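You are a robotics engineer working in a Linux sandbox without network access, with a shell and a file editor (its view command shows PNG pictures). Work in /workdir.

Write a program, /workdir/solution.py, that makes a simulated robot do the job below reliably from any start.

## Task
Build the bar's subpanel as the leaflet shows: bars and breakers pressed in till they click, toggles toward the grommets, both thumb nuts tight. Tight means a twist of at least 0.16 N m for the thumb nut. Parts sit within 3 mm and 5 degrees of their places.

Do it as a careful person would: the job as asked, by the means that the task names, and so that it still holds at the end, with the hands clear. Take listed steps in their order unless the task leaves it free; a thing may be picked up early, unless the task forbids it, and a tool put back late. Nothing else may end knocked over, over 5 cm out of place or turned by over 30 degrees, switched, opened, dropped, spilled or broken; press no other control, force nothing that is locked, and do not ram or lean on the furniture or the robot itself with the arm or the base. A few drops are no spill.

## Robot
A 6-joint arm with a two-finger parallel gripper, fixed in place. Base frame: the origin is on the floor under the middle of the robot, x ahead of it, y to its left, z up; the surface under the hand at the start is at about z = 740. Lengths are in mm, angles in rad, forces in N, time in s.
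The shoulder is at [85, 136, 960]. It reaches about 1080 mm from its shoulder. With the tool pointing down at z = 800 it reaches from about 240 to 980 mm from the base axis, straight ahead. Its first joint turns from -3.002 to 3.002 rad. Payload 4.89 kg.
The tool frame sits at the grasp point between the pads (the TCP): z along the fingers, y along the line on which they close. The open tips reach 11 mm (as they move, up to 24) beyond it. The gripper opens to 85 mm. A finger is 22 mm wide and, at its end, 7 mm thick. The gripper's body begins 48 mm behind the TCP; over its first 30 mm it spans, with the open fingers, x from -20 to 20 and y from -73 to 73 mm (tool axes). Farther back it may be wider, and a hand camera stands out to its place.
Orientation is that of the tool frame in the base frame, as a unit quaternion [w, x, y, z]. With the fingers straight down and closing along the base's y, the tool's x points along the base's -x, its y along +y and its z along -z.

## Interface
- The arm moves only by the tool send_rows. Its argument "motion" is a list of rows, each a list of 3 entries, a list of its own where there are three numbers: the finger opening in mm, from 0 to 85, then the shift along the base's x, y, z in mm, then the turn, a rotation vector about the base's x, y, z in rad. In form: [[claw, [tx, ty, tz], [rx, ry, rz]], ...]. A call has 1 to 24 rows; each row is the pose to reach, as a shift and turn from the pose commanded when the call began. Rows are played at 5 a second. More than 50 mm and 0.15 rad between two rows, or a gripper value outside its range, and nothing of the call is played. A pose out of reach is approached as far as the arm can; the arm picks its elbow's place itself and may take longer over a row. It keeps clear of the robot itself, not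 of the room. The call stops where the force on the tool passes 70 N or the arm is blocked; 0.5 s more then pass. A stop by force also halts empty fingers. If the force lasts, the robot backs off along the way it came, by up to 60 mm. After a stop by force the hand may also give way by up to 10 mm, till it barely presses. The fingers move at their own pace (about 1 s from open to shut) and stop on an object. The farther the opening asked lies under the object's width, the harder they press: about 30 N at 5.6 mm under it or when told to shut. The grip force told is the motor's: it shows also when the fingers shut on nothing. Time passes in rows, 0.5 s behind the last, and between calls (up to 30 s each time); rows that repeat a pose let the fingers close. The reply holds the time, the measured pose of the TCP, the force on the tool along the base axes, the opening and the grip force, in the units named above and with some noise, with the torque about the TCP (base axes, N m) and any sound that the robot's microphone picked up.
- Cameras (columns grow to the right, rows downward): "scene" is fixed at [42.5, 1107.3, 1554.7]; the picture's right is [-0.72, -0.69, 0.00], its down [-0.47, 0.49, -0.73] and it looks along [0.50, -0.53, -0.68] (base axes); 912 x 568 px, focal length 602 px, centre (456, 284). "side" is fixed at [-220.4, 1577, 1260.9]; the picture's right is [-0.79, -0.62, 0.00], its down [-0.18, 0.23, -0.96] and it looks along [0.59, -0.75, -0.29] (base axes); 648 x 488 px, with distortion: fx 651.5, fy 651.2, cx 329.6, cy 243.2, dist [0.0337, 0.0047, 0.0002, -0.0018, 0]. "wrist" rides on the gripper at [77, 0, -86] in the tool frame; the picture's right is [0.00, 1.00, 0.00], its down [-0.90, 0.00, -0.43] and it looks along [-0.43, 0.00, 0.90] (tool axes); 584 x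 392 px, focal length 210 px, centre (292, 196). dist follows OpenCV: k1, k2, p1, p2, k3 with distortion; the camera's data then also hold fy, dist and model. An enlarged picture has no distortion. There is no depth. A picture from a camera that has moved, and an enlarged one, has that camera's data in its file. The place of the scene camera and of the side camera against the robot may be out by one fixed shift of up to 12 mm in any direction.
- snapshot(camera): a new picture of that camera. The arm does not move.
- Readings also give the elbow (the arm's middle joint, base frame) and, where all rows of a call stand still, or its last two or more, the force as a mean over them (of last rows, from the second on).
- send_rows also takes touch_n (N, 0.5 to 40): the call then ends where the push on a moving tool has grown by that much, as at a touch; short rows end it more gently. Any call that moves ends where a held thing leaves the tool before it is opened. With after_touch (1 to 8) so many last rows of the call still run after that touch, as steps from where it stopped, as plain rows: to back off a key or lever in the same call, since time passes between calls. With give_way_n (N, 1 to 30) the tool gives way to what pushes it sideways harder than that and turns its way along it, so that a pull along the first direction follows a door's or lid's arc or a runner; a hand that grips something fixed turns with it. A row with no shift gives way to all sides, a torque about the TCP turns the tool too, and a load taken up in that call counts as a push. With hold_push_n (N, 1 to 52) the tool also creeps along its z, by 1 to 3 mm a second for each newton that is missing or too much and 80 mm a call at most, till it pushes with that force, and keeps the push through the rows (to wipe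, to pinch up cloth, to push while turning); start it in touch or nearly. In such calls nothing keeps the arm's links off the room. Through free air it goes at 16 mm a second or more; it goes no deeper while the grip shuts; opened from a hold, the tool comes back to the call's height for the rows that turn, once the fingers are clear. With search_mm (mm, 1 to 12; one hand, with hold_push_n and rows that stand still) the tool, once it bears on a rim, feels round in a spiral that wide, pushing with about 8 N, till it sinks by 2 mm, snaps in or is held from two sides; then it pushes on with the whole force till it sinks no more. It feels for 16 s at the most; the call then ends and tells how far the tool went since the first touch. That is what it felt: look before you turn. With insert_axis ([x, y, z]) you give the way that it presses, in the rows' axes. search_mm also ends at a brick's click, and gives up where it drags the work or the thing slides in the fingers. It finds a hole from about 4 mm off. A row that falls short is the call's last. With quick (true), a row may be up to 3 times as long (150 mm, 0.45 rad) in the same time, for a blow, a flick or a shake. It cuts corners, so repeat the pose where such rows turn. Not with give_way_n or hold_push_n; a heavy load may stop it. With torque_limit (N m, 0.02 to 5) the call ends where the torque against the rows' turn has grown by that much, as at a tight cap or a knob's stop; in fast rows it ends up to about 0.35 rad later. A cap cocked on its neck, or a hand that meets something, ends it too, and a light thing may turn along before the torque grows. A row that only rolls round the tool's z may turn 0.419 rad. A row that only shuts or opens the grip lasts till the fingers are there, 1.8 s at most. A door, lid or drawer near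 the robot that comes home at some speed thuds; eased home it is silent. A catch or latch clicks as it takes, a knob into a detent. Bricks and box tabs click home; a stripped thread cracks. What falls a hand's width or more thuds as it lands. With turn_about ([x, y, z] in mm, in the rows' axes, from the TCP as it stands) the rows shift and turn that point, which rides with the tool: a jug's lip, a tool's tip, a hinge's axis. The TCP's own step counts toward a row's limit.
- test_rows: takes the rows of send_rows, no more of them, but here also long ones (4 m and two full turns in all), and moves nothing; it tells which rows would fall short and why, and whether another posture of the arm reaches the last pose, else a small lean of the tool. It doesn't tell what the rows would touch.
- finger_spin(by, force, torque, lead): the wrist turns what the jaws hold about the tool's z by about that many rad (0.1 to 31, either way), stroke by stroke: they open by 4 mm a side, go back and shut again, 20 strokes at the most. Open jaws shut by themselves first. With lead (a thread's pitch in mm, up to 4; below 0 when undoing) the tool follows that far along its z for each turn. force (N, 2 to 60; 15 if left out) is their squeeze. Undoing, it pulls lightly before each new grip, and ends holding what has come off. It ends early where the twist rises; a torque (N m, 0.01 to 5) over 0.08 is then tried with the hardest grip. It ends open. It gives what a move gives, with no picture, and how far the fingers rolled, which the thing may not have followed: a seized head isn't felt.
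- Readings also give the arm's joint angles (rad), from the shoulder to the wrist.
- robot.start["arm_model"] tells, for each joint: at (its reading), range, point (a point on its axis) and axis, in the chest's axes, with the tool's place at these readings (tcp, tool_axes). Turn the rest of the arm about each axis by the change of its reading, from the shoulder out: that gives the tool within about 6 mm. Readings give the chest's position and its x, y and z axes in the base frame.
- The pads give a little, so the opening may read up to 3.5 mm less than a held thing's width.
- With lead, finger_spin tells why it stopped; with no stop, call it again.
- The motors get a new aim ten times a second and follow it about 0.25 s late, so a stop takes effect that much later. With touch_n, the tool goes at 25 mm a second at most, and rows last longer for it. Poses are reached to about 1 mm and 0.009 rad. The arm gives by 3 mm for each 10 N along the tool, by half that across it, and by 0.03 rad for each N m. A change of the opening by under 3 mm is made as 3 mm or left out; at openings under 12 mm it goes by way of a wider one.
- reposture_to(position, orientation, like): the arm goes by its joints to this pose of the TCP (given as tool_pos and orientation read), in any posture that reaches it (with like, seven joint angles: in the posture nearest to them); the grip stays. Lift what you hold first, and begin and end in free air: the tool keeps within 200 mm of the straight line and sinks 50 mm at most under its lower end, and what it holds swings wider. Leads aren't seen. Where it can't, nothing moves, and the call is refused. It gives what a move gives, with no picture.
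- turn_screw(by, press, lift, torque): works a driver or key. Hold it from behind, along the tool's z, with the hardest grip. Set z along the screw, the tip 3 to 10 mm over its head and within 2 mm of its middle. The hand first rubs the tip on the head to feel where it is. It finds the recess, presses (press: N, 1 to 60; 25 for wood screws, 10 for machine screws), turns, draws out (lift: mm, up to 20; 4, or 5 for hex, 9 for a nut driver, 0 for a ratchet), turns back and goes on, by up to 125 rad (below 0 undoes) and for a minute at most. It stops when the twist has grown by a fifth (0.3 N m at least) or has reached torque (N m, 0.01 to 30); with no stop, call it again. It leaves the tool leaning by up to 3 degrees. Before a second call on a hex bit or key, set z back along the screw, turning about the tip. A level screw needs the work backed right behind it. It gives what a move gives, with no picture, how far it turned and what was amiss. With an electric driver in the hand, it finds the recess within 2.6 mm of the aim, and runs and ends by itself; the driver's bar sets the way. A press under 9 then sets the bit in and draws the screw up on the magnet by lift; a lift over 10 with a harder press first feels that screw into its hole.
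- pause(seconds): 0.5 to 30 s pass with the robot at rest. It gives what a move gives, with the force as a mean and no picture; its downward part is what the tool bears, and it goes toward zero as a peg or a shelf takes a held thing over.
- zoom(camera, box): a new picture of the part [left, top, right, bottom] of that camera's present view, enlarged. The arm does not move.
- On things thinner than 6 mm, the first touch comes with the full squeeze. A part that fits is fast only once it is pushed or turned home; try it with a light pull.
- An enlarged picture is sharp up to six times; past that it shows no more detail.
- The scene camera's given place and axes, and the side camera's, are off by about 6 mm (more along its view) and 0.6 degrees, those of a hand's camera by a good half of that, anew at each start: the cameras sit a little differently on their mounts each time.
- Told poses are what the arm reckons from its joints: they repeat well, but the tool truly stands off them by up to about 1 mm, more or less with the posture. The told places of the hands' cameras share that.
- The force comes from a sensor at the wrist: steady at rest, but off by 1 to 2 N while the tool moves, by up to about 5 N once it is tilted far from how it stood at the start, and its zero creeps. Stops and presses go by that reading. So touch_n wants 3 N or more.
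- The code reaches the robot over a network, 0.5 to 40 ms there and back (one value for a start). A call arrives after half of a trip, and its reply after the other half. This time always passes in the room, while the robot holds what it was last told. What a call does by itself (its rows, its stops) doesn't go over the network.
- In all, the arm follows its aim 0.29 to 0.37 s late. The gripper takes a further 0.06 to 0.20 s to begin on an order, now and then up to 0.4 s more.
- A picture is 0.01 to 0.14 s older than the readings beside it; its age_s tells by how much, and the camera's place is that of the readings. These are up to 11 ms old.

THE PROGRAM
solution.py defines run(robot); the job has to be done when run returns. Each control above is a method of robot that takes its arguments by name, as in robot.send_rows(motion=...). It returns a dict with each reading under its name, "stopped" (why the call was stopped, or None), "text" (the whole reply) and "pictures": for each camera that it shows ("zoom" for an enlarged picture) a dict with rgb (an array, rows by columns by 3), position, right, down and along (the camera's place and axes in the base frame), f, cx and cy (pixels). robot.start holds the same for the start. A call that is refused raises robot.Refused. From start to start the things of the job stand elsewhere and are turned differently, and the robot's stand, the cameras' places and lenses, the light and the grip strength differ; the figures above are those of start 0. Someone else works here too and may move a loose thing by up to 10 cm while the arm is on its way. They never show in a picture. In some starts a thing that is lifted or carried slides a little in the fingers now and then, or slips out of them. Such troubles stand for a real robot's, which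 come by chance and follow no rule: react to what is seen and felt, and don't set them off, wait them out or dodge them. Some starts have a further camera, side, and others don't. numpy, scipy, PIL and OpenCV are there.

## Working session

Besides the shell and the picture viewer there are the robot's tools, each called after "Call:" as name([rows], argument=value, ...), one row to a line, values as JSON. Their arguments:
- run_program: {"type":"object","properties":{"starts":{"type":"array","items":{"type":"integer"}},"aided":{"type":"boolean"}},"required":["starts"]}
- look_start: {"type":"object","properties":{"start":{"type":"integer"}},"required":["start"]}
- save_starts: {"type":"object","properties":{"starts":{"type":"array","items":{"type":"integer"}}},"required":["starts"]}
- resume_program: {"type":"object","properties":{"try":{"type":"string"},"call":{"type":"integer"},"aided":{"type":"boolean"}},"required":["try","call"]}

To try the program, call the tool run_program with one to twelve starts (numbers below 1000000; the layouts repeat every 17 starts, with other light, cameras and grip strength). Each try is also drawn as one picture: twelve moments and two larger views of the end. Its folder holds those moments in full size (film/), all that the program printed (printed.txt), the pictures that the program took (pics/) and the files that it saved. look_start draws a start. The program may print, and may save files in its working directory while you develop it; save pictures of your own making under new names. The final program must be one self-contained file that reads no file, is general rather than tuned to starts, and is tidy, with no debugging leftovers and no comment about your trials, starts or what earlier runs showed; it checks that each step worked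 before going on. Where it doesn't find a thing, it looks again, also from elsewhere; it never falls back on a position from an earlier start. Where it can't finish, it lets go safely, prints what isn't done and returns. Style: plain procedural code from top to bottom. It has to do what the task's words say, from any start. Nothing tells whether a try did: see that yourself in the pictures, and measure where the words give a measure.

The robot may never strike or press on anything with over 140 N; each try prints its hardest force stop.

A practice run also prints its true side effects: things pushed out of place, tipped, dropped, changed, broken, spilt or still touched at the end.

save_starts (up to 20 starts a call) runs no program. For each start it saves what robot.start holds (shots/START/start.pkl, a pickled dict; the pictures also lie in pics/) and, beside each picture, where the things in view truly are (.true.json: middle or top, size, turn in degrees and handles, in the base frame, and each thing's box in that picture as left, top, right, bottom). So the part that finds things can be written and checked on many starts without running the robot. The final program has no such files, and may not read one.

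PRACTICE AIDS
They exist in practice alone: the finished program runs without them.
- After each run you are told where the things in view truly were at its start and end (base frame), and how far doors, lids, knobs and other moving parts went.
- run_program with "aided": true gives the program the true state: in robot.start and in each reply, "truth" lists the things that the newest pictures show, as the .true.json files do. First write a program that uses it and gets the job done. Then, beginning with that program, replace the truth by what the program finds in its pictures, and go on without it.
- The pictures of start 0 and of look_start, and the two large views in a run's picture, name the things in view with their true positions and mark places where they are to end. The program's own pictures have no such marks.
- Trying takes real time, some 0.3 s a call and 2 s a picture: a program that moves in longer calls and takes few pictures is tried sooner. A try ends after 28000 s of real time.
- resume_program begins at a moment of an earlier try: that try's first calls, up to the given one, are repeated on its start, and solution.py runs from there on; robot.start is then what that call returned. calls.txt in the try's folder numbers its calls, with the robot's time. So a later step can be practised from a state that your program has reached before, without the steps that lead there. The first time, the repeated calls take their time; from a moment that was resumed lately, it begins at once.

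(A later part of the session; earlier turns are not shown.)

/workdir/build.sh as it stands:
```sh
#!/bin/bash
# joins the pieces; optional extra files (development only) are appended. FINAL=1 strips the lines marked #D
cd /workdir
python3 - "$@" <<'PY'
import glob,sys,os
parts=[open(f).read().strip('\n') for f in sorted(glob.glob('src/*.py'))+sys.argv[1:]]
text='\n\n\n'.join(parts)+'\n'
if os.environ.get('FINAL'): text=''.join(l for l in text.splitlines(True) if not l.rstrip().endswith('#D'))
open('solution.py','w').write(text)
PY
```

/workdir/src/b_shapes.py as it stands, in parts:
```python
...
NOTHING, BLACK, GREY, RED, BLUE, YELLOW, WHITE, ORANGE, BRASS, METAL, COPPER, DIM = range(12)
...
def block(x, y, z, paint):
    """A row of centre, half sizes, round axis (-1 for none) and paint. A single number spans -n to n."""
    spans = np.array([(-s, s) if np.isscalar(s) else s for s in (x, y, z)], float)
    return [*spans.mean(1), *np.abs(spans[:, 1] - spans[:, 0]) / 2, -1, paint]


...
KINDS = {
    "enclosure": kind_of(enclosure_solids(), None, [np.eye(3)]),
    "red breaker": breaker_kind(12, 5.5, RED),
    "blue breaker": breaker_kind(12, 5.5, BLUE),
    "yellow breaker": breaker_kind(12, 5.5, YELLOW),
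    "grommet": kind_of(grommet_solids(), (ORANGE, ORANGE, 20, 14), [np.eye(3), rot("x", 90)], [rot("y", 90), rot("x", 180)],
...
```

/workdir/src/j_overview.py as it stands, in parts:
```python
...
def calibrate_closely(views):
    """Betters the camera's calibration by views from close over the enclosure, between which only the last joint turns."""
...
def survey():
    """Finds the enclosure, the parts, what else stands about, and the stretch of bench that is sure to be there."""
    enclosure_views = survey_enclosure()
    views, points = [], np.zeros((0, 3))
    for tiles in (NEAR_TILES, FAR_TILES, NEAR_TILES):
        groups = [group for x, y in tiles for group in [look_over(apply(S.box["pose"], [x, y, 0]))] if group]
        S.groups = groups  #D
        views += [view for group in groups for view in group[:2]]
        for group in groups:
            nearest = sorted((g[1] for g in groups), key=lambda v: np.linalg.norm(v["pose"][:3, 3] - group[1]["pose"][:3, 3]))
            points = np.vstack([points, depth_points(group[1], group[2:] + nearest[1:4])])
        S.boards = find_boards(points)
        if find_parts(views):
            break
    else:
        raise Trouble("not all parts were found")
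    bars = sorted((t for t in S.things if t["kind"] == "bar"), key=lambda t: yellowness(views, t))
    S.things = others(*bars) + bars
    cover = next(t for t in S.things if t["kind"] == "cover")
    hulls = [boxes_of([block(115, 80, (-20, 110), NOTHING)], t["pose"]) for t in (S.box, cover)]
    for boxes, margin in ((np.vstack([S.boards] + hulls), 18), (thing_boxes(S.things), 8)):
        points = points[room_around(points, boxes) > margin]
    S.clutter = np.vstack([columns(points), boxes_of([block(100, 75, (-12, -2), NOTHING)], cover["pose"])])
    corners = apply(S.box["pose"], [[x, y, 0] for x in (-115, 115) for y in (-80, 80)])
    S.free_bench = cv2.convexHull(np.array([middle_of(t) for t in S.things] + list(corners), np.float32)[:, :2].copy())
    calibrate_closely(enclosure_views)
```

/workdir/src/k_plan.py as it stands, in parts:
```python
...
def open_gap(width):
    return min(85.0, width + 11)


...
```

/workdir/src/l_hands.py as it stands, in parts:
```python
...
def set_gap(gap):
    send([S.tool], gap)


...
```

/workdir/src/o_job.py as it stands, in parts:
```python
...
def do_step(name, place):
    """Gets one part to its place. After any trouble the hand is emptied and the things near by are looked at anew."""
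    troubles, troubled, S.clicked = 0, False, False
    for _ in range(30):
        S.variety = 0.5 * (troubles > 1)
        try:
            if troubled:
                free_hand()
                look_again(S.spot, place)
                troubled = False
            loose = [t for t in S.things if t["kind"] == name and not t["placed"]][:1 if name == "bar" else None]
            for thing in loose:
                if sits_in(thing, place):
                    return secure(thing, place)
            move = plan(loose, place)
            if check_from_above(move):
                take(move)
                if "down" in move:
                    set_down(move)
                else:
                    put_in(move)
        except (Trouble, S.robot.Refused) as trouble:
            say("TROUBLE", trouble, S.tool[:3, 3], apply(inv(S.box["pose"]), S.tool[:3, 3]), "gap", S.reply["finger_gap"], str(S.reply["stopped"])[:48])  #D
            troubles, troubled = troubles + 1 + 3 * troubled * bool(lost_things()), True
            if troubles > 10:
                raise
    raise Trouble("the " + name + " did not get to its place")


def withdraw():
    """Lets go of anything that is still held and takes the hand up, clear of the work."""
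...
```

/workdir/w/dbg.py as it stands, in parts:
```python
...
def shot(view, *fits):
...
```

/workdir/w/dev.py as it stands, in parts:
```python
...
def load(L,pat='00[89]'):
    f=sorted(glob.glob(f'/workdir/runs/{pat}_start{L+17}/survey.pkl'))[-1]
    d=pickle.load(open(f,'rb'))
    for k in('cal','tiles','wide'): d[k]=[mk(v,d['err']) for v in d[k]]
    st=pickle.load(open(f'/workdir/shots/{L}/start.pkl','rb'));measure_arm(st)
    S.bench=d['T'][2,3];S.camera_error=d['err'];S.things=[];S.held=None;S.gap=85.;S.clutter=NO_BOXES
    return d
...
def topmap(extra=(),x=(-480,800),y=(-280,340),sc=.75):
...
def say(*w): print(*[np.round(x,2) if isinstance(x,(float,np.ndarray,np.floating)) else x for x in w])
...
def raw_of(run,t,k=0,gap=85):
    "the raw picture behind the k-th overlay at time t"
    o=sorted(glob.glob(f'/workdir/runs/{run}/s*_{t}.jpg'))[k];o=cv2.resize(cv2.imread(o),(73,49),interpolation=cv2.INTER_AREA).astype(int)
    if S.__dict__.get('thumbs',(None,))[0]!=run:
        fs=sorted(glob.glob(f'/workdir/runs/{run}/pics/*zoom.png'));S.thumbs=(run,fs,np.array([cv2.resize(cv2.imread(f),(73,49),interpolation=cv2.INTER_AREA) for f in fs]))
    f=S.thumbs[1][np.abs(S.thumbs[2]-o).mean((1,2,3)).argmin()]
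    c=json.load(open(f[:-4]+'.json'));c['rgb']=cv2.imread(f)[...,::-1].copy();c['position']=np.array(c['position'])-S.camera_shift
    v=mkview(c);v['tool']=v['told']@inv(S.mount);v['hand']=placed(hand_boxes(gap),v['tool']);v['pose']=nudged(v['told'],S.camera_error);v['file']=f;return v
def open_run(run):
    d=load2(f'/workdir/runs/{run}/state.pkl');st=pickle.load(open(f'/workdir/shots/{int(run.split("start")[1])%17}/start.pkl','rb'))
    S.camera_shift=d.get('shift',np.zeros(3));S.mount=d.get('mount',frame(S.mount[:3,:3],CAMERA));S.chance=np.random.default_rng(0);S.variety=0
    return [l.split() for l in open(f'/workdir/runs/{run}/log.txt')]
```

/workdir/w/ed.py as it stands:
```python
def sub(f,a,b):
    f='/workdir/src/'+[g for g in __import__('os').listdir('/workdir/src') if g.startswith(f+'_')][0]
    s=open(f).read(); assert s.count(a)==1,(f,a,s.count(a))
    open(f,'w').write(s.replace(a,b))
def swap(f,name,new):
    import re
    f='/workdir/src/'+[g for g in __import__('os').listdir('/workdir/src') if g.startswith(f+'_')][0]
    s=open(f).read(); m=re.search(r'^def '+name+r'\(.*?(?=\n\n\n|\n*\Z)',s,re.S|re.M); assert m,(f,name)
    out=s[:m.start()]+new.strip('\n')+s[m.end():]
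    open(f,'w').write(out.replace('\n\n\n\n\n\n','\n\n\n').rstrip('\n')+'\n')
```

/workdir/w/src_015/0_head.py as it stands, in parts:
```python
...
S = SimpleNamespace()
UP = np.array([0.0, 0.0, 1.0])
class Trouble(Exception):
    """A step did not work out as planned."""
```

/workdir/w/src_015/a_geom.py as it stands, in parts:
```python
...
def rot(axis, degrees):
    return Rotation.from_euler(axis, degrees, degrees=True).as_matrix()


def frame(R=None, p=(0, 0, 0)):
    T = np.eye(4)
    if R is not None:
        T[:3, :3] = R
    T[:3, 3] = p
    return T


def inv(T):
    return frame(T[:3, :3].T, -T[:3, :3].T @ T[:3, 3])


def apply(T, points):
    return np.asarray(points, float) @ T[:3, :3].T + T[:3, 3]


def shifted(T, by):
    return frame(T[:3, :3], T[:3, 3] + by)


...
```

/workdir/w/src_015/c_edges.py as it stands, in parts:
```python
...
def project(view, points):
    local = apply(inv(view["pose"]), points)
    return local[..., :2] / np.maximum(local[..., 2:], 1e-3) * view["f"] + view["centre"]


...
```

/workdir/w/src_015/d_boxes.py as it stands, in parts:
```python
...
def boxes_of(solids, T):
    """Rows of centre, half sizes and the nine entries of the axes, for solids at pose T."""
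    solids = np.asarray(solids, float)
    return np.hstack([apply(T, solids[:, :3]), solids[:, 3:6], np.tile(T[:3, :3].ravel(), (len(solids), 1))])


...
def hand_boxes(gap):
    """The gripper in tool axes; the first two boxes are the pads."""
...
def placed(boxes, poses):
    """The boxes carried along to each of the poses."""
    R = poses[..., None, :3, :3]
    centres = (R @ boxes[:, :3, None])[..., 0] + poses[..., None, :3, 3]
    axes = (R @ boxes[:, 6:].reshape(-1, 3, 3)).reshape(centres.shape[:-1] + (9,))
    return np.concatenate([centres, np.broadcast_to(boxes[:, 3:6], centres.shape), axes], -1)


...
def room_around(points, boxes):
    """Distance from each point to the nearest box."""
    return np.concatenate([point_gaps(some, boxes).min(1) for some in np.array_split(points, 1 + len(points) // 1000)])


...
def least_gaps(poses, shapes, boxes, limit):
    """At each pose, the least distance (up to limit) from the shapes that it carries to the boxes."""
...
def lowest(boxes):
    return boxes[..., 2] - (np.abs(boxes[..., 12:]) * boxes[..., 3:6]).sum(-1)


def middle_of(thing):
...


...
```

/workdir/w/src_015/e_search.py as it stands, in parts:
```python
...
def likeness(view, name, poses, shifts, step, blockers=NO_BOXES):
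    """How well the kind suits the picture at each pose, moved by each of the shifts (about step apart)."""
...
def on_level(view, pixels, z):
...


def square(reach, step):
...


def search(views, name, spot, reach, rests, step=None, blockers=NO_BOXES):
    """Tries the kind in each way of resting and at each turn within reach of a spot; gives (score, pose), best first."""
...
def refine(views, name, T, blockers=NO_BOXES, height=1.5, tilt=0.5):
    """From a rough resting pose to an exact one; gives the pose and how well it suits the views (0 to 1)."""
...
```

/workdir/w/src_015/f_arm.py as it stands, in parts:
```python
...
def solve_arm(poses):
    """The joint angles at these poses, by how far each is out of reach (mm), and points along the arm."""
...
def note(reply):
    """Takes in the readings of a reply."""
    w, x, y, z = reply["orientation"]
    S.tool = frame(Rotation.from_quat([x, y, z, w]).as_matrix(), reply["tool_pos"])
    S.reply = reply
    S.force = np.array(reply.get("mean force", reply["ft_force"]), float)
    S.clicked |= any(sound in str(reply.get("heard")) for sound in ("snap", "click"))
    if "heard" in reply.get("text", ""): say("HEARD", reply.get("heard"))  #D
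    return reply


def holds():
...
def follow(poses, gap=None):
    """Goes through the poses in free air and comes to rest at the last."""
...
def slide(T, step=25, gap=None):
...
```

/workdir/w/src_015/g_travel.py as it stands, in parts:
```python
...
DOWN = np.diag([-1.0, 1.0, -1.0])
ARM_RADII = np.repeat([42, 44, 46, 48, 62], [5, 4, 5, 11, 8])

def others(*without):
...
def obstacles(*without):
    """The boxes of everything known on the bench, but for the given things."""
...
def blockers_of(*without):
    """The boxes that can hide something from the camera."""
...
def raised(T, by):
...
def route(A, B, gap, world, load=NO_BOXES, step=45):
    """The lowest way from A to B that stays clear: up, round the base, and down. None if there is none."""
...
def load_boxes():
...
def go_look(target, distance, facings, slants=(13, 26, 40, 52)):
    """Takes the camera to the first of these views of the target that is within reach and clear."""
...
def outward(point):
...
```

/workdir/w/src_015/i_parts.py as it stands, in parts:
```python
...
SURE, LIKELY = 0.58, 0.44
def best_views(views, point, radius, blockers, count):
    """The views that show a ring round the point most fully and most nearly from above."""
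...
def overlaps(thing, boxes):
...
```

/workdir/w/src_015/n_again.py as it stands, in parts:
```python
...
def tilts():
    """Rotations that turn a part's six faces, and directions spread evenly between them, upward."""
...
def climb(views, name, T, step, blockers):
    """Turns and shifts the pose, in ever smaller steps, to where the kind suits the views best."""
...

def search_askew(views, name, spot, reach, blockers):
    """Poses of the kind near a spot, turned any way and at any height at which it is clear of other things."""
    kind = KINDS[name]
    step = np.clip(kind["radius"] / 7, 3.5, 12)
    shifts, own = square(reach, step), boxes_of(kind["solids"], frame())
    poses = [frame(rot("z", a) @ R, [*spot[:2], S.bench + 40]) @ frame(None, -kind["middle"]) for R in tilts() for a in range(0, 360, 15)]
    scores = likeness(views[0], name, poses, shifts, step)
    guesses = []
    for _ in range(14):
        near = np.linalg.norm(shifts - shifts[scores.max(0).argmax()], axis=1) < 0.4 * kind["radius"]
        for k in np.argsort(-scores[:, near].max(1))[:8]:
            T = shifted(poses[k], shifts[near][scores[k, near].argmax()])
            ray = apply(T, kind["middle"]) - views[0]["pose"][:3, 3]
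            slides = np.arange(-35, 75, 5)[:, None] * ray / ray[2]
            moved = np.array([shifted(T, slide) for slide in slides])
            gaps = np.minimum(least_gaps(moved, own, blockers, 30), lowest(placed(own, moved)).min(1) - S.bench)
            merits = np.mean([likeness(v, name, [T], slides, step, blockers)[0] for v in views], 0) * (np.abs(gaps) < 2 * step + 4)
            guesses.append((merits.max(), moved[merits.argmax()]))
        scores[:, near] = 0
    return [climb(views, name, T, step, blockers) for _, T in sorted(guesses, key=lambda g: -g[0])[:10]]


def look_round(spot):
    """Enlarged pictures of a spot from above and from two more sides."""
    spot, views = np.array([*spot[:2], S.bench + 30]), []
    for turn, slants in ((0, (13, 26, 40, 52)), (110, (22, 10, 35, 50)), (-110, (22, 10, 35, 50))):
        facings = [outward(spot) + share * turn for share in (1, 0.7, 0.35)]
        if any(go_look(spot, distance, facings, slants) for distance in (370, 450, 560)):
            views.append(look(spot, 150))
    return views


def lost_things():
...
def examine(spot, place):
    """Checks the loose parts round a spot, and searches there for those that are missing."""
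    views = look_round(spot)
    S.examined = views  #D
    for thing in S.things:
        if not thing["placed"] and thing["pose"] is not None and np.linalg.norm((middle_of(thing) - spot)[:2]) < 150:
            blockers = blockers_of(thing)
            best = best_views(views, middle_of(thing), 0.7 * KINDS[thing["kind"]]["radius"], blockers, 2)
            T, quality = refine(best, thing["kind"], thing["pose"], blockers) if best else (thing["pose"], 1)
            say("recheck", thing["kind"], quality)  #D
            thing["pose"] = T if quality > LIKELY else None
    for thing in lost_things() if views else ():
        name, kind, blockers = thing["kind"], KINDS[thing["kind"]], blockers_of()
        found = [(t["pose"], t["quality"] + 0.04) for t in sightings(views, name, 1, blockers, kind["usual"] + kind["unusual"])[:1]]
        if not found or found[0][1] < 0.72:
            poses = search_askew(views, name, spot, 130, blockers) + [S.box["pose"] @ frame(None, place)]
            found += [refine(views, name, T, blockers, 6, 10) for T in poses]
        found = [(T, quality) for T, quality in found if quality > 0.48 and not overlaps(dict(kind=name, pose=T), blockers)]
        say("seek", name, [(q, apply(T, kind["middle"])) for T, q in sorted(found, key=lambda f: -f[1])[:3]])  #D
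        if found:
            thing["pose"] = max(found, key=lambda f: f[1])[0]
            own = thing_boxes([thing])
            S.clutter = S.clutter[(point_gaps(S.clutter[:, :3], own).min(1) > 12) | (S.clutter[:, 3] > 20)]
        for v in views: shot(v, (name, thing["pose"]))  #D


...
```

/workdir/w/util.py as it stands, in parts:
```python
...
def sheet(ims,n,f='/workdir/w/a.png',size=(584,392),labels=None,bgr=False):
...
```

```bash
cd /workdir/w && cat > t19.py <<'E'
from dev import *
L=open_run('016_start53')
v=raw_of('016_start53',172,0,54);T=v['tool'].copy();T[:3,3]=[640.3,-445,774.2]
j,b,sp=solve_arm(T)
arm=boxes_of([block(*(np.array([[-1,1]])*r*.7+p[:,None]),NOTHING) for p,r in zip(sp,ARM_RADII)],frame())
im=topmap([arm,placed(hand_boxes(54),T)],x=(-480,480),y=(-600,340),sc=.6)
a=cv2.imread('/workdir/runs/016_start53/film/03_168s.png')[...,::-1]
b=cv2.imread('/workdir/shots/2/pics/000_scene.png')[...,::-1]
print(a.shape,b.shape,im.shape)
sheet([im,a,b],3,size=(620,460))
E
python3 t19.py; ls ../shots/2/pics; cat util.py
```

```text
(400, 640, 3) (568, 912, 3) (564, 576, 3)
peak MB 117 cpu 3
000_scene.json
000_scene.png
000_scene.true.json
000_side.json
000_side.png
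000_side.true.json
000_wrist.json
000_wrist.png
000_wrist.true.json
import cv2,numpy as np,pickle
def sheet(ims,n,f='/workdir/w/a.png',size=(584,392),labels=None,bgr=False):
    out=[]
    for i,im in enumerate(ims):
        im=np.ascontiguousarray(im if bgr else im[:,:,::-1]).astype(np.uint8)
        if size: im=cv2.resize(im,size,interpolation=cv2.INTER_AREA)
        cv2.putText(im,str(labels[i] if labels is not None else i),(5,20),0,.6,(0,0,255),2);out.append(im)
    while len(out)%n: out.append(out[0]*0)
    cv2.imwrite(f,np.vstack([np.hstack(out[k:k+n]) for k in range(0,len(out),n)]))
def shots(run,*times,n=3,size=(584,392)):
    import glob
    fs=[f for f in sorted(glob.glob(f'/workdir/runs/{run}/s*.jpg')) if any(t[0]<=int(f[:-4].split('_')[-1])<=t[1] if isinstance(t,tuple) else int(f[:-4].split('_')[-1])==t for t in times)]
    sheet([cv2.imread(f) for f in fs],n,labels=[f.split('/')[-1][:-4] for f in fs],bgr=True,size=size)
```

View /workdir/w/a.png

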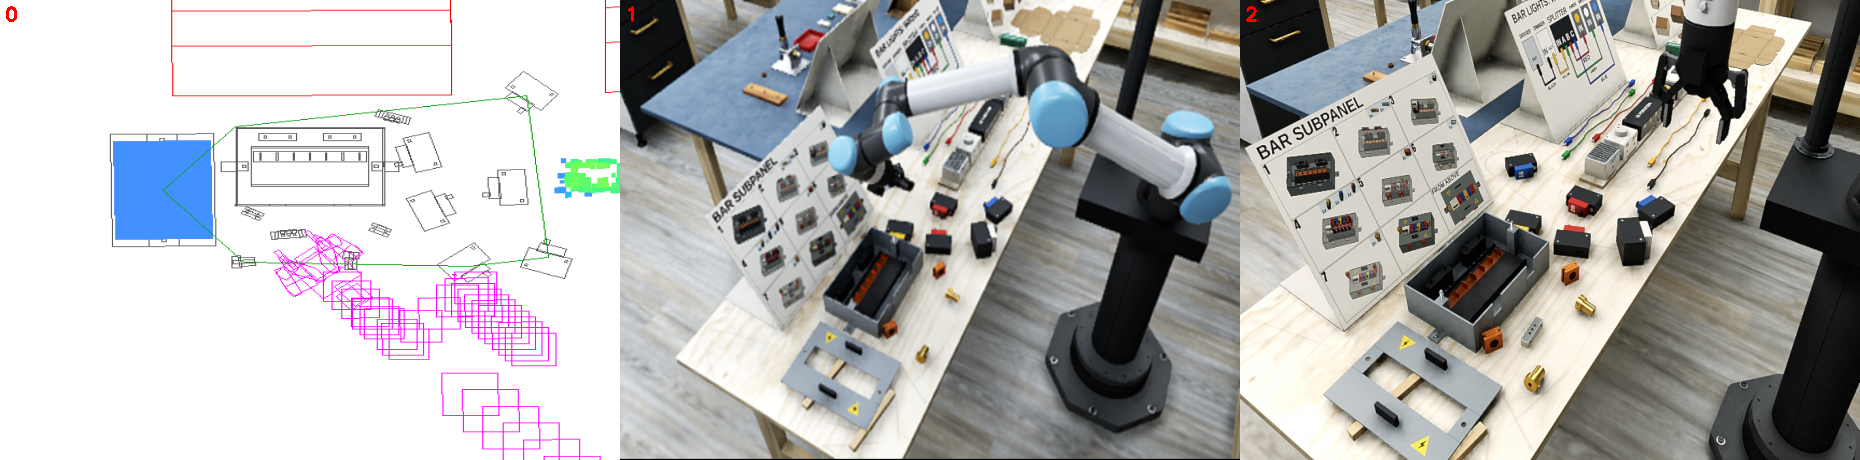

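```bash
cd /workdir && cp solution.py w/solution_016.py && cat > solution.py <<'E'
def run(robot):
    r = robot.start
    print(r["text"])
    print(r["stopped"])
    print({k: v for k, v in r.items() if k not in ("pictures", "text", "arm_model")})
    import cv2
    for c in ("scene", "side"):
        try:
            p = robot.snapshot(camera=c)["pictures"][c]
            cv2.imwrite(c + "_now.png", p["rgb"][..., ::-1])
        except Exception as e:
            print(e)
E
```

```text
(no output)
```

Call:
resume_program(try="016_start53", call=121)

```text
start 53: the program ran to its end; ended at 181 s after 2 calls; force stops 0; side effects: sp main is still touched; sp neutral is still touched; picture: runs/017_start53/film.png
truly, at the start (base frame, mm): cable grommet middle [516.0, -484.0, 755.0], turned -25.0 degrees; cable grommet middle [714.0, -519.0, 755.0], turned -30.0 degrees; subpanel cover middle [853.0, -568.0, 762.0], turned -89.0 degrees; main breaker middle [379.0, -409.0, 765.0], turned 154.0 degrees; red breaker middle [324.0, -570.0, 752.0], turned 29.0 degrees; blue breaker middle [256.0, -428.0, 752.0], turned -81.0 degrees; yellow breaker middle [463.0, -639.0, 752.0], turned 43.0 degrees; blue breaker middle [289.0, -758.0, 752.0], turned 77.0 degrees; red breaker middle [431.0, -528.0, 752.0], turned -130.0 degrees; neutral bar middle [658.0, -477.0, 746.0], turned 5.0 degrees; ground bar middle [496.0, -714.0, 746.0], turned 162.0 degrees; thumb nut middle [728.0, -421.0, 751.0], turned -177.0 degrees; thumb nut middle [563.0, -422.0, 751.0], turned 87.0 degrees; yellow plug middle [87.0, -505.0, 746.0], turned -180.0 degrees; black plug middle [167.0, -470.0, 746.0], turned -180.0 degrees; red plug middle [67.0, -675.0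, 746.0], turned -180.0 degrees
truly, at the end (base frame, mm): cable grommet middle [516.0, -484.0, 755.0], turned -25.0 degrees; cable grommet middle [714.0, -519.0, 755.0], turned -30.0 degrees; subpanel cover middle [853.0, -568.0, 762.0], turned -89.0 degrees; main breaker middle [381.0, -411.0, 765.0], turned 98.0 degrees; red breaker middle [324.0, -570.0, 752.0], turned 29.0 degrees; blue breaker middle [256.0, -428.0, 752.0], turned -81.0 degrees; yellow breaker middle [463.0, -639.0, 752.0], turned 43.0 degrees; blue breaker middle [289.0, -758.0, 752.0], turned 77.0 degrees; red breaker middle [431.0, -528.0, 752.0], turned -130.0 degrees; neutral bar middle [652.0, -460.0, 764.0], turned 41.0 degrees; ground bar middle [496.0, -714.0, 746.0], turned 162.0 degrees; thumb nut middle [728.0, -421.0, 751.0], turned -177.0 degrees; thumb nut middle [563.0, -422.0, 751.0], turned 87.0 degrees; cover rest middle [892.0, -522.0, 746.0], turned 171.0 degrees; subpanel leaflet middle [622.0, -849.0, 873.0], turned 179.0 degrees
t: 180.6
tool_pos: [640.2, -444.9, 774.3]
orientation: [0.396, 0.374, 0.818, -0.183]
ft_force: [0.6, -1.1, 0.6]
moment: [0.22, 0.14, 0.0]
finger_gap: 54.0
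finger_force: 25.8
joint angles: [-0.831, 0.927, 0.0, 1.881, 3.709, 1.595, 0.014]
elbow: [293.8, -246.2, 1215.0]
joints allow a turn about the tool's z of: [2.967, -2.967]
the forearm leant on something, up to 82 N
chest position: [-0.4, 0.5, 960.0]
chest axes: [[1.0, -0.0001, 0.0004], [0.0001, 1.0, -0.0005], [-0.0004, 0.0005, 1.0]]
hardest press of base, trunk or arm so far: 82 N
stops so far: 1
stopped in row 14: the arm was blocked (forearm on something outside); the commanded pose is now the measured one
stopped in row 14: the arm was blocked (forearm on something outside); the commanded pose is now the measured one
{'stopped': 'stopped in row 14: the arm was blocked (forearm on something outside); the commanded pose is now the measured one', 't': 180.6, 'tool_pos': [640.2, -444.9, 774.3], 'orientation': [0.396, 0.374, 0.818, -0.183], 'ft_force': [0.6, -1.1, 0.6], 'moment': [0.22, 0.14, 0.0], 'finger_gap': 54.0, 'finger_force': 25.8, 'joint angles': [-0.831, 0.927, 0.0, 1.881, 3.709, 1.595, 0.014], 'elbow': [293.8, -246.2, 1215.0], "joints allow a turn about the tool's z of": [2.967, -2.967], 'the forearm leant on something, up to 82 N': '', 'chest position': [-0.4, 0.5, 960.0], 'chest axes': [[1.0, -0.0001, 0.0004], [0.0001, 1.0, -0.0005], [-0.0004, 0.0005, 1.0]], 'hardest press of base, trunk or arm so far': '82 N', 'stops so far': 1, 'stopped in row 14': 'the arm was blocked (forearm on something outside); the commanded pose is now the measured one'}
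```

```bash
cd /workdir/w && cat t8.py; ls ../runs/*/state.pkl | sed 's/.*runs.//; s/.state.pkl//' | awk -F'start' '{print $0, $2%17}' | sort -k2n | tr '\n' ';'; python3 - <<'E'
import pickle
d=pickle.load(open('/workdir/shots/2/start.pkl','rb'));print([k for k in d]);print(d['text'][:1500])
import json;print(json.load(open('/workdir/shots/2/pics/000_scene.true.json'))['things'][3])
E
```

```text
from dev import *
S.chance=np.random.default_rng(0);S.variety=0
for f in sys.argv[1:]:
    d=load2(f);print(f)
    if len(S.clutter)>1:
        c=S.clutter[:-1];q=apply(inv(S.box['pose']),c[:,:3]);S.clutter=np.vstack([c[(q[:,0]>380)&(abs(q[:,1]+20)<50)],S.clutter[-1:]])
    for t in S.things:
        if t['kind']=='thumb nut':
            T=t['pose'];l=unit(np.cross(UP,T[:3,2]));t['pose']=frame(np.column_stack([l,np.cross(T[:3,2],l),T[:3,2]]),T[:3,3])
    for name,place in STEPS:
        out=[];t0=time.time()
        for k in range(6):
            cand=[t for t in S.things if t['kind']==name and not t['placed']][:1 if name=='bar' else 2]
            try: m=plan(cand,place)
            except Trouble as e: out.append(str(e));cand[0].update(placed=True,pose=S.box['pose']@frame(None,place));break
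            t=m['thing'];A=t["pose"]@m["skew"]@m["grasp"];P=S.box['pose']@m['place'] if 'place' in m else m['down'];B=P@m['grasp']
            lean=lambda T:np.degrees(np.arccos(-T[2,2]))*np.sign(T[2,0]+1e-3)
            w=obstacles(t)
            out.append(f"[{chr(33)*int(m['gap']<open_gap(m['width']))}{t['kind'][:3]} w{m['width']:.0f} {lean(A):.0f}>{lean(B):.0f} r{room_for(A[None],np.array([m['gap']]),w)[0]:.0f},{room_for(B[None],np.array([m['width']+6]),w)[0]:.0f}"+(f" @{apply(inv(S.box['pose']),P[:3,3])[:2].round()}]" if 'down' in m else ']'))
            t['pose']=P
            if 'place' in m: t['placed']=True;break
        print('  ',' '.join(out),f'{time.time()-t0:.0f}s',flush=True)
015_start34 0;016_start52 1;015_start36 2;016_start53 2;012_start20 3;013_start20 3;015_start38 4;016_start55 4;013_start22 5;015_start39 5;016_start57 6;012_start24 7;016_start59 8;015_start43 9;016_start60 9;012_start27 10;013_start27 10;016_start62 11;013_start29 12;015_start46 12;013_start30 13;015_start48 14;015_start49 15;016_start66 15;['stopped', 'text', 't', 'tool_pos', 'orientation', 'ft_force', 'moment', 'finger_gap', 'finger_force', 'joint angles', 'elbow', 'chest position', 'chest axes', 'pictures', 'arm_model']
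t: 0.0
tool_pos: [399.4, -322.0, 1012.8]
orientation: [0.001, 0.001, 1.0, 0.001]
ft_force: [0.0, 0.0, 0.0]
moment: [0.0, 0.0, 0.0]
finger_gap: 85.1
finger_force: 0.1
joint angles: [-1.051, -0.051, 0.0, 1.958, 1.908, 1.569, -1.049]
elbow: [54.8, 21.8, 1384.2]
chest position: [-0.1, -0.0, 960.0]
chest axes: [[1.0, 0.0, 0.0], [0.0, 1.0, 0.0], [0.0, 0.0, 1.0]]
{'name': 'main breaker', 'centre': [379.0, -409.0, 765.0], 'size': [50.0, 72.0, 69.0], 'yaw': 154.0, 'tilt': 90, 'foot_top_z': [740.0, 790.0], 'box': [553, 268, 608, 329]}
```

```bash
cd /workdir/w && export OMP_NUM_THREADS=1 && python3 - <<'E'
from ed import *
sub('g','ARM_RADII = np.repeat([42, 44, 46, 48, 62], [5, 4, 5, 11, 8])','ARM_RADII = np.repeat([50, 58, 68, 72, 78], [5, 4, 5, 11, 8])  # from the hand to the shoulder, with room to spare')
sub('f','''    if "heard" in reply.get("text", ""): say("HEARD", reply.get("heard"))  #D
''','''    if "heard" in reply.get("text", ""): say("HEARD", reply.get("heard"))  #D
    if "leant" in reply.get("text", "") or "hardest press" in reply.get("text", "") and not S.__dict__.get("leant"): S.leant = True; say("LEANT", S.tool[:3, 3], reply["joint angles"], [l for l in reply["text"].split("\\n") if "leant" in l or "hardest" in l])  #D
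''')
E
R=/workdir/runs
(python3 t8.py $R/015_start34/state.pkl $R/016_start52/state.pkl $R/016_start53/state.pkl $R/013_start20/state.pkl $R/016_start55/state.pkl $R/015_start39/state.pkl $R/016_start57/state.pkl $R/012_start24/state.pkl > o1.txt 2>&1 &
python3 t8.py $R/016_start59/state.pkl $R/016_start60/state.pkl $R/013_start27/state.pkl $R/016_start62/state.pkl $R/015_start46/state.pkl $R/013_start30/state.pkl $R/015_start48/state.pkl $R/016_start66/state.pkl > o2.txt 2>&1; wait)
cat o1.txt o2.txt | awk '/runs/{if(n)print n" moves";print;n=0;next} {n+=gsub(/\[[!a-z]/,"&")} /!|room|Error/{print} END{print n}' | cut -c1-220
```

```text
/workdir/runs/015_start34/state.pkl
26 moves
/workdir/runs/016_start52/state.pkl
25 moves
/workdir/runs/016_start53/state.pkl
   [!gro w31 14>15 r4,15 @[252. -35.]] [gro w16 0>0 r15,9] 6s
27 moves
/workdir/runs/013_start20/state.pkl
   [!gro w31 10>10 r4,15 @[252.  12.]] [gro w16 0>0 r15,9] 7s
25 moves
/workdir/runs/016_start55/state.pkl
   [!thu w33 13>15 r4,15 @[ 273. -125.]] [thu w24 45>-38 r15,15 @[297. -59.]] [thu w24 0>0 r15,13] 6s
27 moves
/workdir/runs/015_start39/state.pkl
23 moves
/workdir/runs/016_start57/state.pkl
27 moves
/workdir/runs/012_start24/state.pkl
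24 moves
/workdir/runs/016_start59/state.pkl
24 moves
/workdir/runs/016_start60/state.pkl
   [!gro w31 -1>-1 r4,15 @[280. -78.]] [gro w16 0>0 r15,9] 5s
26 moves
/workdir/runs/013_start27/state.pkl
   [!gro w16 -10>-10 r4,15 @[240.  72.]] [gro w16 0>0 r15,9] 3s
27 moves
/workdir/runs/016_start62/state.pkl
26 moves
/workdir/runs/015_start46/state.pkl
   [!thu w24 9>6 r4,15 @[234.   7.]] [thu w24 -15>68 r15,15 @[246.  59.]] [thu w24 0>0 r15,13] 6s
28 moves
/workdir/runs/013_start30/state.pkl
   [!gro w31 -9>-8 r4,15 @[ 290. -141.]] [gro w16 0>0 r15,9] 4s
26 moves
/workdir/runs/015_start48/state.pkl
23 moves
/workdir/runs/016_start66/state.pkl
   [!gro w31 8>8 r4,15 @[272.  50.]] [gro w16 0>0 r15,9] 5s
24
```

```bash
cd /workdir/w && export OMP_NUM_THREADS=1
python3 - <<'E'
from ed import *
swap('n','search_askew','''
def guesses_askew(views, name, centre, reach, rise, blockers, count):
    """Rough poses of the kind, turned any way, with its middle within reach beside the centre and within rise of its height.

    Each view scores each turn on a level grid; a cell in space takes the scores of the points that it hides in the views.
    """
    kind = KINDS[name]
    step = np.clip(kind["radius"] / 7, 3.5, 12)
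    cells = np.vstack([square(reach, step) + centre + z * UP for z in np.arange(-rise, rise + 1, step)])
    cells = cells[(cells[:, 2] > S.bench + 3) & (room_around(cells, np.vstack([blockers])) > 1)]
    grids = [np.unique(np.rint((on_level(v, project(v, cells), centre[2]) - centre) / step), axis=0, return_inverse=True) for v in views]
    guesses = []
    for R in tilts():
        poses = [frame(rot("z", a) @ R, centre) @ frame(None, -kind["middle"]) for a in range(0, 360, 15)]
        scores = sum(likeness(v, name, poses, points * step, step).astype(np.float32)[:, cell.ravel()] for v, (points, cell) in zip(views, grids))
        best = scores.max(0)
        for _ in range(12):
            m = best.argmax()
            guesses.append((best[m], shifted(poses[scores[:, m].argmax()], cells[m] - centre), cells[m]))
            best[np.abs(cells - cells[m]).max(1) < 2.5 * step] = 0
    poses = np.array([T for _, T, _ in sorted(guesses, key=lambda g: -g[0])])
    own = boxes_of(kind["solids"], frame())
    gaps = np.minimum(least_gaps(poses, own, blockers, 30), lowest(placed(own, poses)).min(1) - S.bench)
    poses = poses[np.abs(gaps) < 1.5 * step + 3]
    merits = [np.mean([likeness(v, name, [T], square(step, step), step, blockers).max() for v in views]) for T in poses]
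    return poses[np.argsort(merits)[::-1][:count]]


def search_askew(views, name, centre, reach, rise, blockers, count):
    """Exact poses of the kind, turned any way, with how well they suit the views, best first."""
    step = np.clip(KINDS[name]["radius"] / 7, 3.5, 12)
    return sorted((refine(views, name, climb(views, name, T, step, blockers), blockers, 6, 10)
                   for T in guesses_askew(views, name, centre, reach, rise, blockers, count)), key=lambda f: -f[1])
''')
E
cat > t20.py <<'E'
from dev import *
L=open_run('016_start66');S.things=[t for t in S.things if t is not [x for x in S.things if x['kind']=='bar'][0]]
V=[raw_of('016_start66',236,k,0) for k in range(3)];B=blockers_of();name='bar';kind=KINDS[name]
c=on_level(V[0],np.array([292,196.]),770);print(c)
t0=time.time()
G=guesses_askew(V,name,np.array([*c[:2],780]),130,36,B,24);print(time.time()-t0)
for T in G:
    T2,q=refine(V,name,climb(V,name,T,4,B),B,6,10);say(apply(T,kind['middle']),T[2,:3],'->',q,apply(T2,kind['middle']),T2[2,:3])
print(time.time()-t0)
E
python3 t20.py
```

```text
[911.59  43.09 770.  ]
32.31847071647644
[998.13 154.36 768.73] [0.79 0.43 0.45] -> 0.37 [999.66 155.39 757.55] [0.65 0.51 0.56]
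[1002.25  154.36  772.85] [-0.15 -0.58 -0.8 ] -> 0.35 [1004.31  148.9   756.86] [-0.1  -0.54 -0.83]
[1002.25  170.84  760.48] [-0.15 -0.58 -0.8 ] -> 0.38 [1003.67  170.    759.46] [ 0.14 -0.53 -0.84]
[1010.49  158.48  748.12] [-0.15 -0.58 -0.8 ] -> 0.34 [1008.07  164.17  747.98] [-0.05 -0.58 -0.81]
[989.89 150.24 797.57] [-0.15 -0.58 -0.8 ] -> 0.41 [995.99 154.33 781.12] [-0.13 -0.54 -0.83]
[1006.37  154.36  760.48] [-0.15 -0.58 -0.8 ] -> 0.36 [1004.8   159.93  761.96] [ 0.09 -0.54 -0.84]
[1002.25  166.72  764.61] [ 0.05  0.75 -0.66] -> 0.35 [1001.48  169.13  759.46] [ 0.07  0.52 -0.85]
[998.13 150.24 772.85] [-0.63 -0.5   0.59] -> 0.35 [1001.07  159.46  771.4 ] [-0.48 -0.69  0.55]
[1002.25  174.96  764.61] [ 0.13  0.29 -0.95] -> 0.39 [999.26 188.04 761.98] [ 0.3   0.41 -0.86]
[994.01 154.36 785.21] [-0.15 -0.58 -0.8 ] -> 0.43 [997.05 155.57 778.12] [-0.06 -0.52 -0.85]
[1018.73  154.36  760.48] [ 0.13  0.29 -0.95] -> 0.42 [1025.56  147.68  747.52] [ 0.23  0.26 -0.94]
[994.01 166.72 768.73] [0.79 0.43 0.45] -> 0.37 [997.63 156.09 778.21] [0.73 0.45 0.51]
[1002.25  154.36  772.85] [-0.38 -0.16 -0.91] -> 0.33 [1016.32  155.84  764.07] [-0.34 -0.26 -0.9 ]
[1014.61  154.36  772.85] [ 0.13  0.29 -0.95] -> 0.37 [1013.18  154.08  772.01] [-0.09 -0.17 -0.98]
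[1010.49  162.6   760.48] [ 0.  0. -1.] -> 0.33 [1024.71  156.83  750.01] [ 0.39  0.18 -0.9 ]
[1014.61  158.48  756.36] [ 0.46 -0.16 -0.88] -> 0.38 [1021.11  168.84  755.8 ] [ 0.72  0.23 -0.65]
[1002.25  158.48  785.21] [ 0.81  0.01 -0.59] -> 0.33 [1014.21  154.79  770.25] [ 0.57  0.26 -0.78]
[1010.49  170.84  744.  ] [-0.15 -0.58 -0.8 ] -> 0.45 [1009.65  166.29  732.6 ] [ 0.05 -0.58 -0.81]
[1002.25  174.96  760.48] [ 0.54  0.35 -0.77] -> 0.32 [1010.86  179.54  747.  ] [ 0.67  0.23 -0.71]
[981.64 142.   789.33] [ 0.81  0.01 -0.59] -> 0.36 [984.81 138.76 787.04] [ 0.9   0.19 -0.4 ]
[994.01 174.96 772.85] [ 0.28  0.94 -0.2 ] -> 0.3 [1000.25  168.45  778.52] [ 0.51  0.75 -0.42]
[1006.37  174.96  760.48] [ 0.  0. -1.] -> 0.3 [996.58 182.72 757.93] [ 0.21  0.46 -0.86]
[981.64 137.87 805.82] [ 0.05  0.75 -0.66] -> 0.36 [982.58 133.12 811.2 ] [-0.04  0.77 -0.64]
[985.77 146.12 785.21] [-0.88 -0.17 -0.45] -> 0.41 [987.37 140.45 782.04] [-0.9  -0.22 -0.37]
51.59445881843567
peak MB 168 cpu 52
```

```bash
cd /workdir/w && export OMP_NUM_THREADS=1 && cat > t21.py <<'E'
from dev import *
L=open_run('016_start66');S.things=[t for t in S.things if t is not [x for x in S.things if x['kind']=='bar'][0]]
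V=[raw_of('016_start66',236,k,0) for k in range(3)]
ims=[]
for v in V:
    im=v['rgb'].copy()
    for p,c in (([1000,155,770.],(255,0,0)),([973,37.6,765.],(0,255,0))): cv2.circle(im,tuple(project(v,np.array(p)).astype(int).tolist()),30,c,1)
    ims.append(im)
sheet(ims,3)
E
python3 t21.py
```

```text
peak MB 112 cpu 1
```

View /workdir/w/a.png

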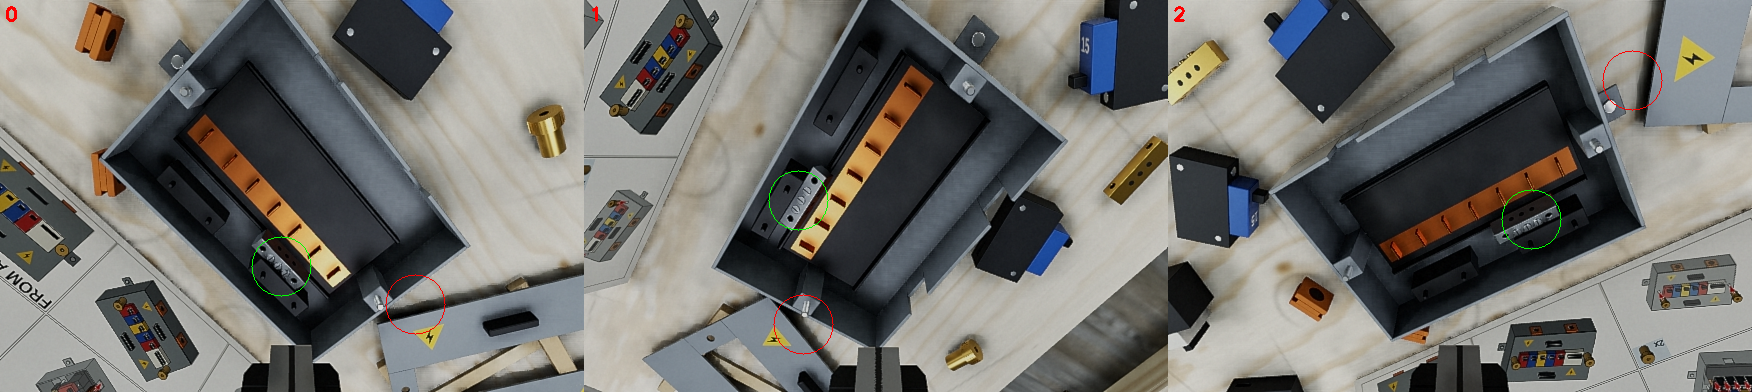

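```bash
cd /workdir/w && export OMP_NUM_THREADS=1 && python3 - <<'E'
from ed import *
swap('n','look_round','''
def look_round(spot, margin):
    """Enlarged pictures of a spot from above and from two more sides."""
    views = []
    for turn, slants in ((0, (13, 26, 40, 52)), (110, (22, 10, 35, 50)), (-110, (22, 10, 35, 50))):
        facings = [outward(spot) + share * turn for share in (1, 0.7, 0.35)]
        if any(go_look(spot, distance, facings, slants) for distance in (370, 450, 560)):
            views.append(look(spot, margin))
    return views
''')
sub('n','views = look_round(spot)\n','spot = np.array([*spot[:2], S.bench + 30])\n    views = look_round(spot, 150)\n')
sub('j','    calibrate_closely(enclosure_views)\n','    calibrate_closely(enclosure_views)\n    S.first_views = enclosure_views[:3]\n')
E
cat > torture.py <<'E'


DROPPED, CASES = set(), [0]
_bring_over, _do_step = bring_over, do_step
RNG = np.random.default_rng(int(time.time() * 1000) % 100000 + __import__("os").getpid())


def bring_over(move):
    key = tuple(move["place"][:3, 3].round())
    if key not in DROPPED:
        DROPPED.add(key)
        thing, kind = S.held, KINDS[S.held["kind"]]
        T = raised(S.box["pose"] @ move["place"] @ inv(thing["in hand"]), kind["hover"])
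        way = route(S.tool, T, thing["width"], obstacles(thing), load_boxes(), 8)
        at = apply(inv(S.box["pose"]), (np.array(way) @ thing["in hand"] @ np.r_[kind["middle"], 1])[:, :3])
        ok = np.flatnonzero((np.abs(at[:, 0]) < 122) & (np.abs(at[:, 1]) < 88))
        far = np.linalg.norm(at[ok, :2] - at[-1, :2], axis=1) > 4
        k = RNG.choice(ok, p=(far + 0.15) / (far + 0.15).sum())
        follow(way[:k + 1][::-1][::3][::-1])
        say("DROP", thing["kind"], at[k])
        S.held = None
        set_gap(open_gap(thing["width"]))
        note(S.robot.pause(seconds=1))
        slide(raised(S.tool, 30))
        S.held = thing
        set_gap(0)
    return _bring_over(move)


def slim(v):
    return {k: v[k] for k in ("rgb", "pose", "told", "f", "centre", "hand", "tool")}


def true_middle(name, seen):
    names = ("neutral bar", "ground bar") if name == "bar" else ("cable grommet",) if name == "grommet" else ("subpanel cover",) if name == "cover" else (name,)
    known = [middle_of(t) for t in S.things if t["kind"] == name and t["pose"] is not None]
    known += [apply(S.box["pose"], np.add(p, KINDS[n]["middle"])) for n, p in S.finished if n == name]
    left = [t for t in seen if t["name"] in names and all(np.linalg.norm(np.array(t["centre"]) - k) > 9 for k in known)]
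    left.sort(key=lambda t: np.linalg.norm(np.array(t["centre"]) - S.spot))
    return left[0] if left else None


def truth_now():
    t = note(S.robot.pause(seconds=0.5)).get("truth")
    t = S.robot.snapshot(camera="scene").get("truth")
    return list(t["things"] if isinstance(t, dict) else t)


_look = look


def look(points=None, margin=0):
    reply = [None]
    zoom = S.robot.zoom
    class R:
        def __getattr__(self, k): return getattr(robot, k)
        def zoom(self, **kw):
            reply[0] = zoom(**kw); return reply[0]
    robot, S.robot = S.robot, R()
    try:
        view = _look(points, margin)
    finally:
        S.robot = robot
    t = reply[0].get("truth") or []
    view["truth"] = list(t["things"] if isinstance(t, dict) else t)
    return view


def look_again(spot, place):
    spot = np.array([*spot[:2], S.bench + 30])
    views = look_round(spot, 150)
    for thing in S.things:
        if not thing["placed"] and thing["pose"] is not None and np.linalg.norm((middle_of(thing) - spot)[:2]) < 150:
            blockers = blockers_of(thing)
            best = best_views(views, middle_of(thing), 0.7 * KINDS[thing["kind"]]["radius"], blockers, 2)
            T, quality = refine(best, thing["kind"], thing["pose"], blockers) if best else (thing["pose"], 1)
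            thing["pose"] = T if quality > LIKELY and not thing.pop("askew", False) else None
    for thing in lost_things():
        name, kind, blockers = thing["kind"], KINDS[thing["kind"]], blockers_of()
        again = []
        for old in S.first_views:
            way = route(S.tool, old["tool"], 85, obstacles())
            if way:
                follow(way, 85)
                again.append(look(apply(S.box["pose"], [0, 0, 30]), 135))
        true = true_middle(name, [t for v in views + again for t in v["truth"]] + truth_now())
        if true is None or true["centre"][2] < 700:
            say("GONE", name, true)
            S.things = others(thing)
            raise Trouble("gone")
        middle = np.array(true["centre"]) + RNG.uniform(-1, 1, 3) * [5, 5, 12]
        close = look_round(middle, kind["radius"] + 25)
        CASES[0] += 1
        pickle.dump(dict(name=name, true=true, spot=spot, place=place, middle=middle, wide=[slim(v) for v in views], again=[slim(v) for v in again],
                         first=[slim(v) for v in S.first_views], close=[slim(v) for v in close], things=S.things, boards=S.boards, clutter=S.clutter,
                         hull=S.free_bench, err=S.camera_error, solids=KINDS["enclosure"]["solids"], shift=S.camera_shift, mount=S.mount), open(f"case{CASES[0]:02d}.pkl", "wb"))
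        found = search_askew(close, name, middle, 0.3 * kind["radius"], 22, blockers, 12) if close else []
        found += [refine(close, name, S.box["pose"] @ frame(None, place), blockers, 6, 10)]
        found = sorted([(T, q) for T, q in found if not overlaps(dict(kind=name, pose=T), blockers)], key=lambda f: -f[1])
        say("CASE", CASES[0], name, "true", apply(inv(S.box["pose"]), true["centre"]), true.get("tilt"), [(q, apply(T, kind["middle"]) - true["centre"], np.degrees(np.arccos(T[2, 2]))) for T, q in found[:2]])
        if not found:
            raise Trouble("not found")
        thing.update(pose=found[0][0], askew=True)
        for v in close: shot(v, (name, thing["pose"]))
        S.spot = middle_of(thing)


def do_step(name, place):
    S.finished = S.__dict__.get("finished", [])
    try:
        if not any(t["kind"] == name and not t["placed"] for t in S.things):
            return
        _do_step(name, place)
        S.finished.append((name, place))
    except (Trouble, S.robot.Refused, IndexError) as trouble:
        say("FAILED", name, trouble)
        withdraw()
        bad = [t for t in S.things if t["kind"] == name and not t["placed"]]
        bad = [t for t in bad if t["pose"] is None] or sorted(bad, key=lambda t: np.linalg.norm(middle_of(t) - S.box["pose"][:3, 3]))
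        if bad:
            bad[0]["placed"] = True
            if bad[0]["pose"] is None:
                S.things = others(bad[0])
E
sed -i 's/^        if troubles > 10:/        if troubles > 10:/' ../src/o_job.py
cd .. && ./build.sh w/dbg.py w/torture.py && sed -i 's/if troubles > 10:/if troubles > 5:/' solution.py && python3 w/undef.py; python3 -c "import ast;ast.parse(open('solution.py').read())"
```

```text
undefined set() unused set()
```

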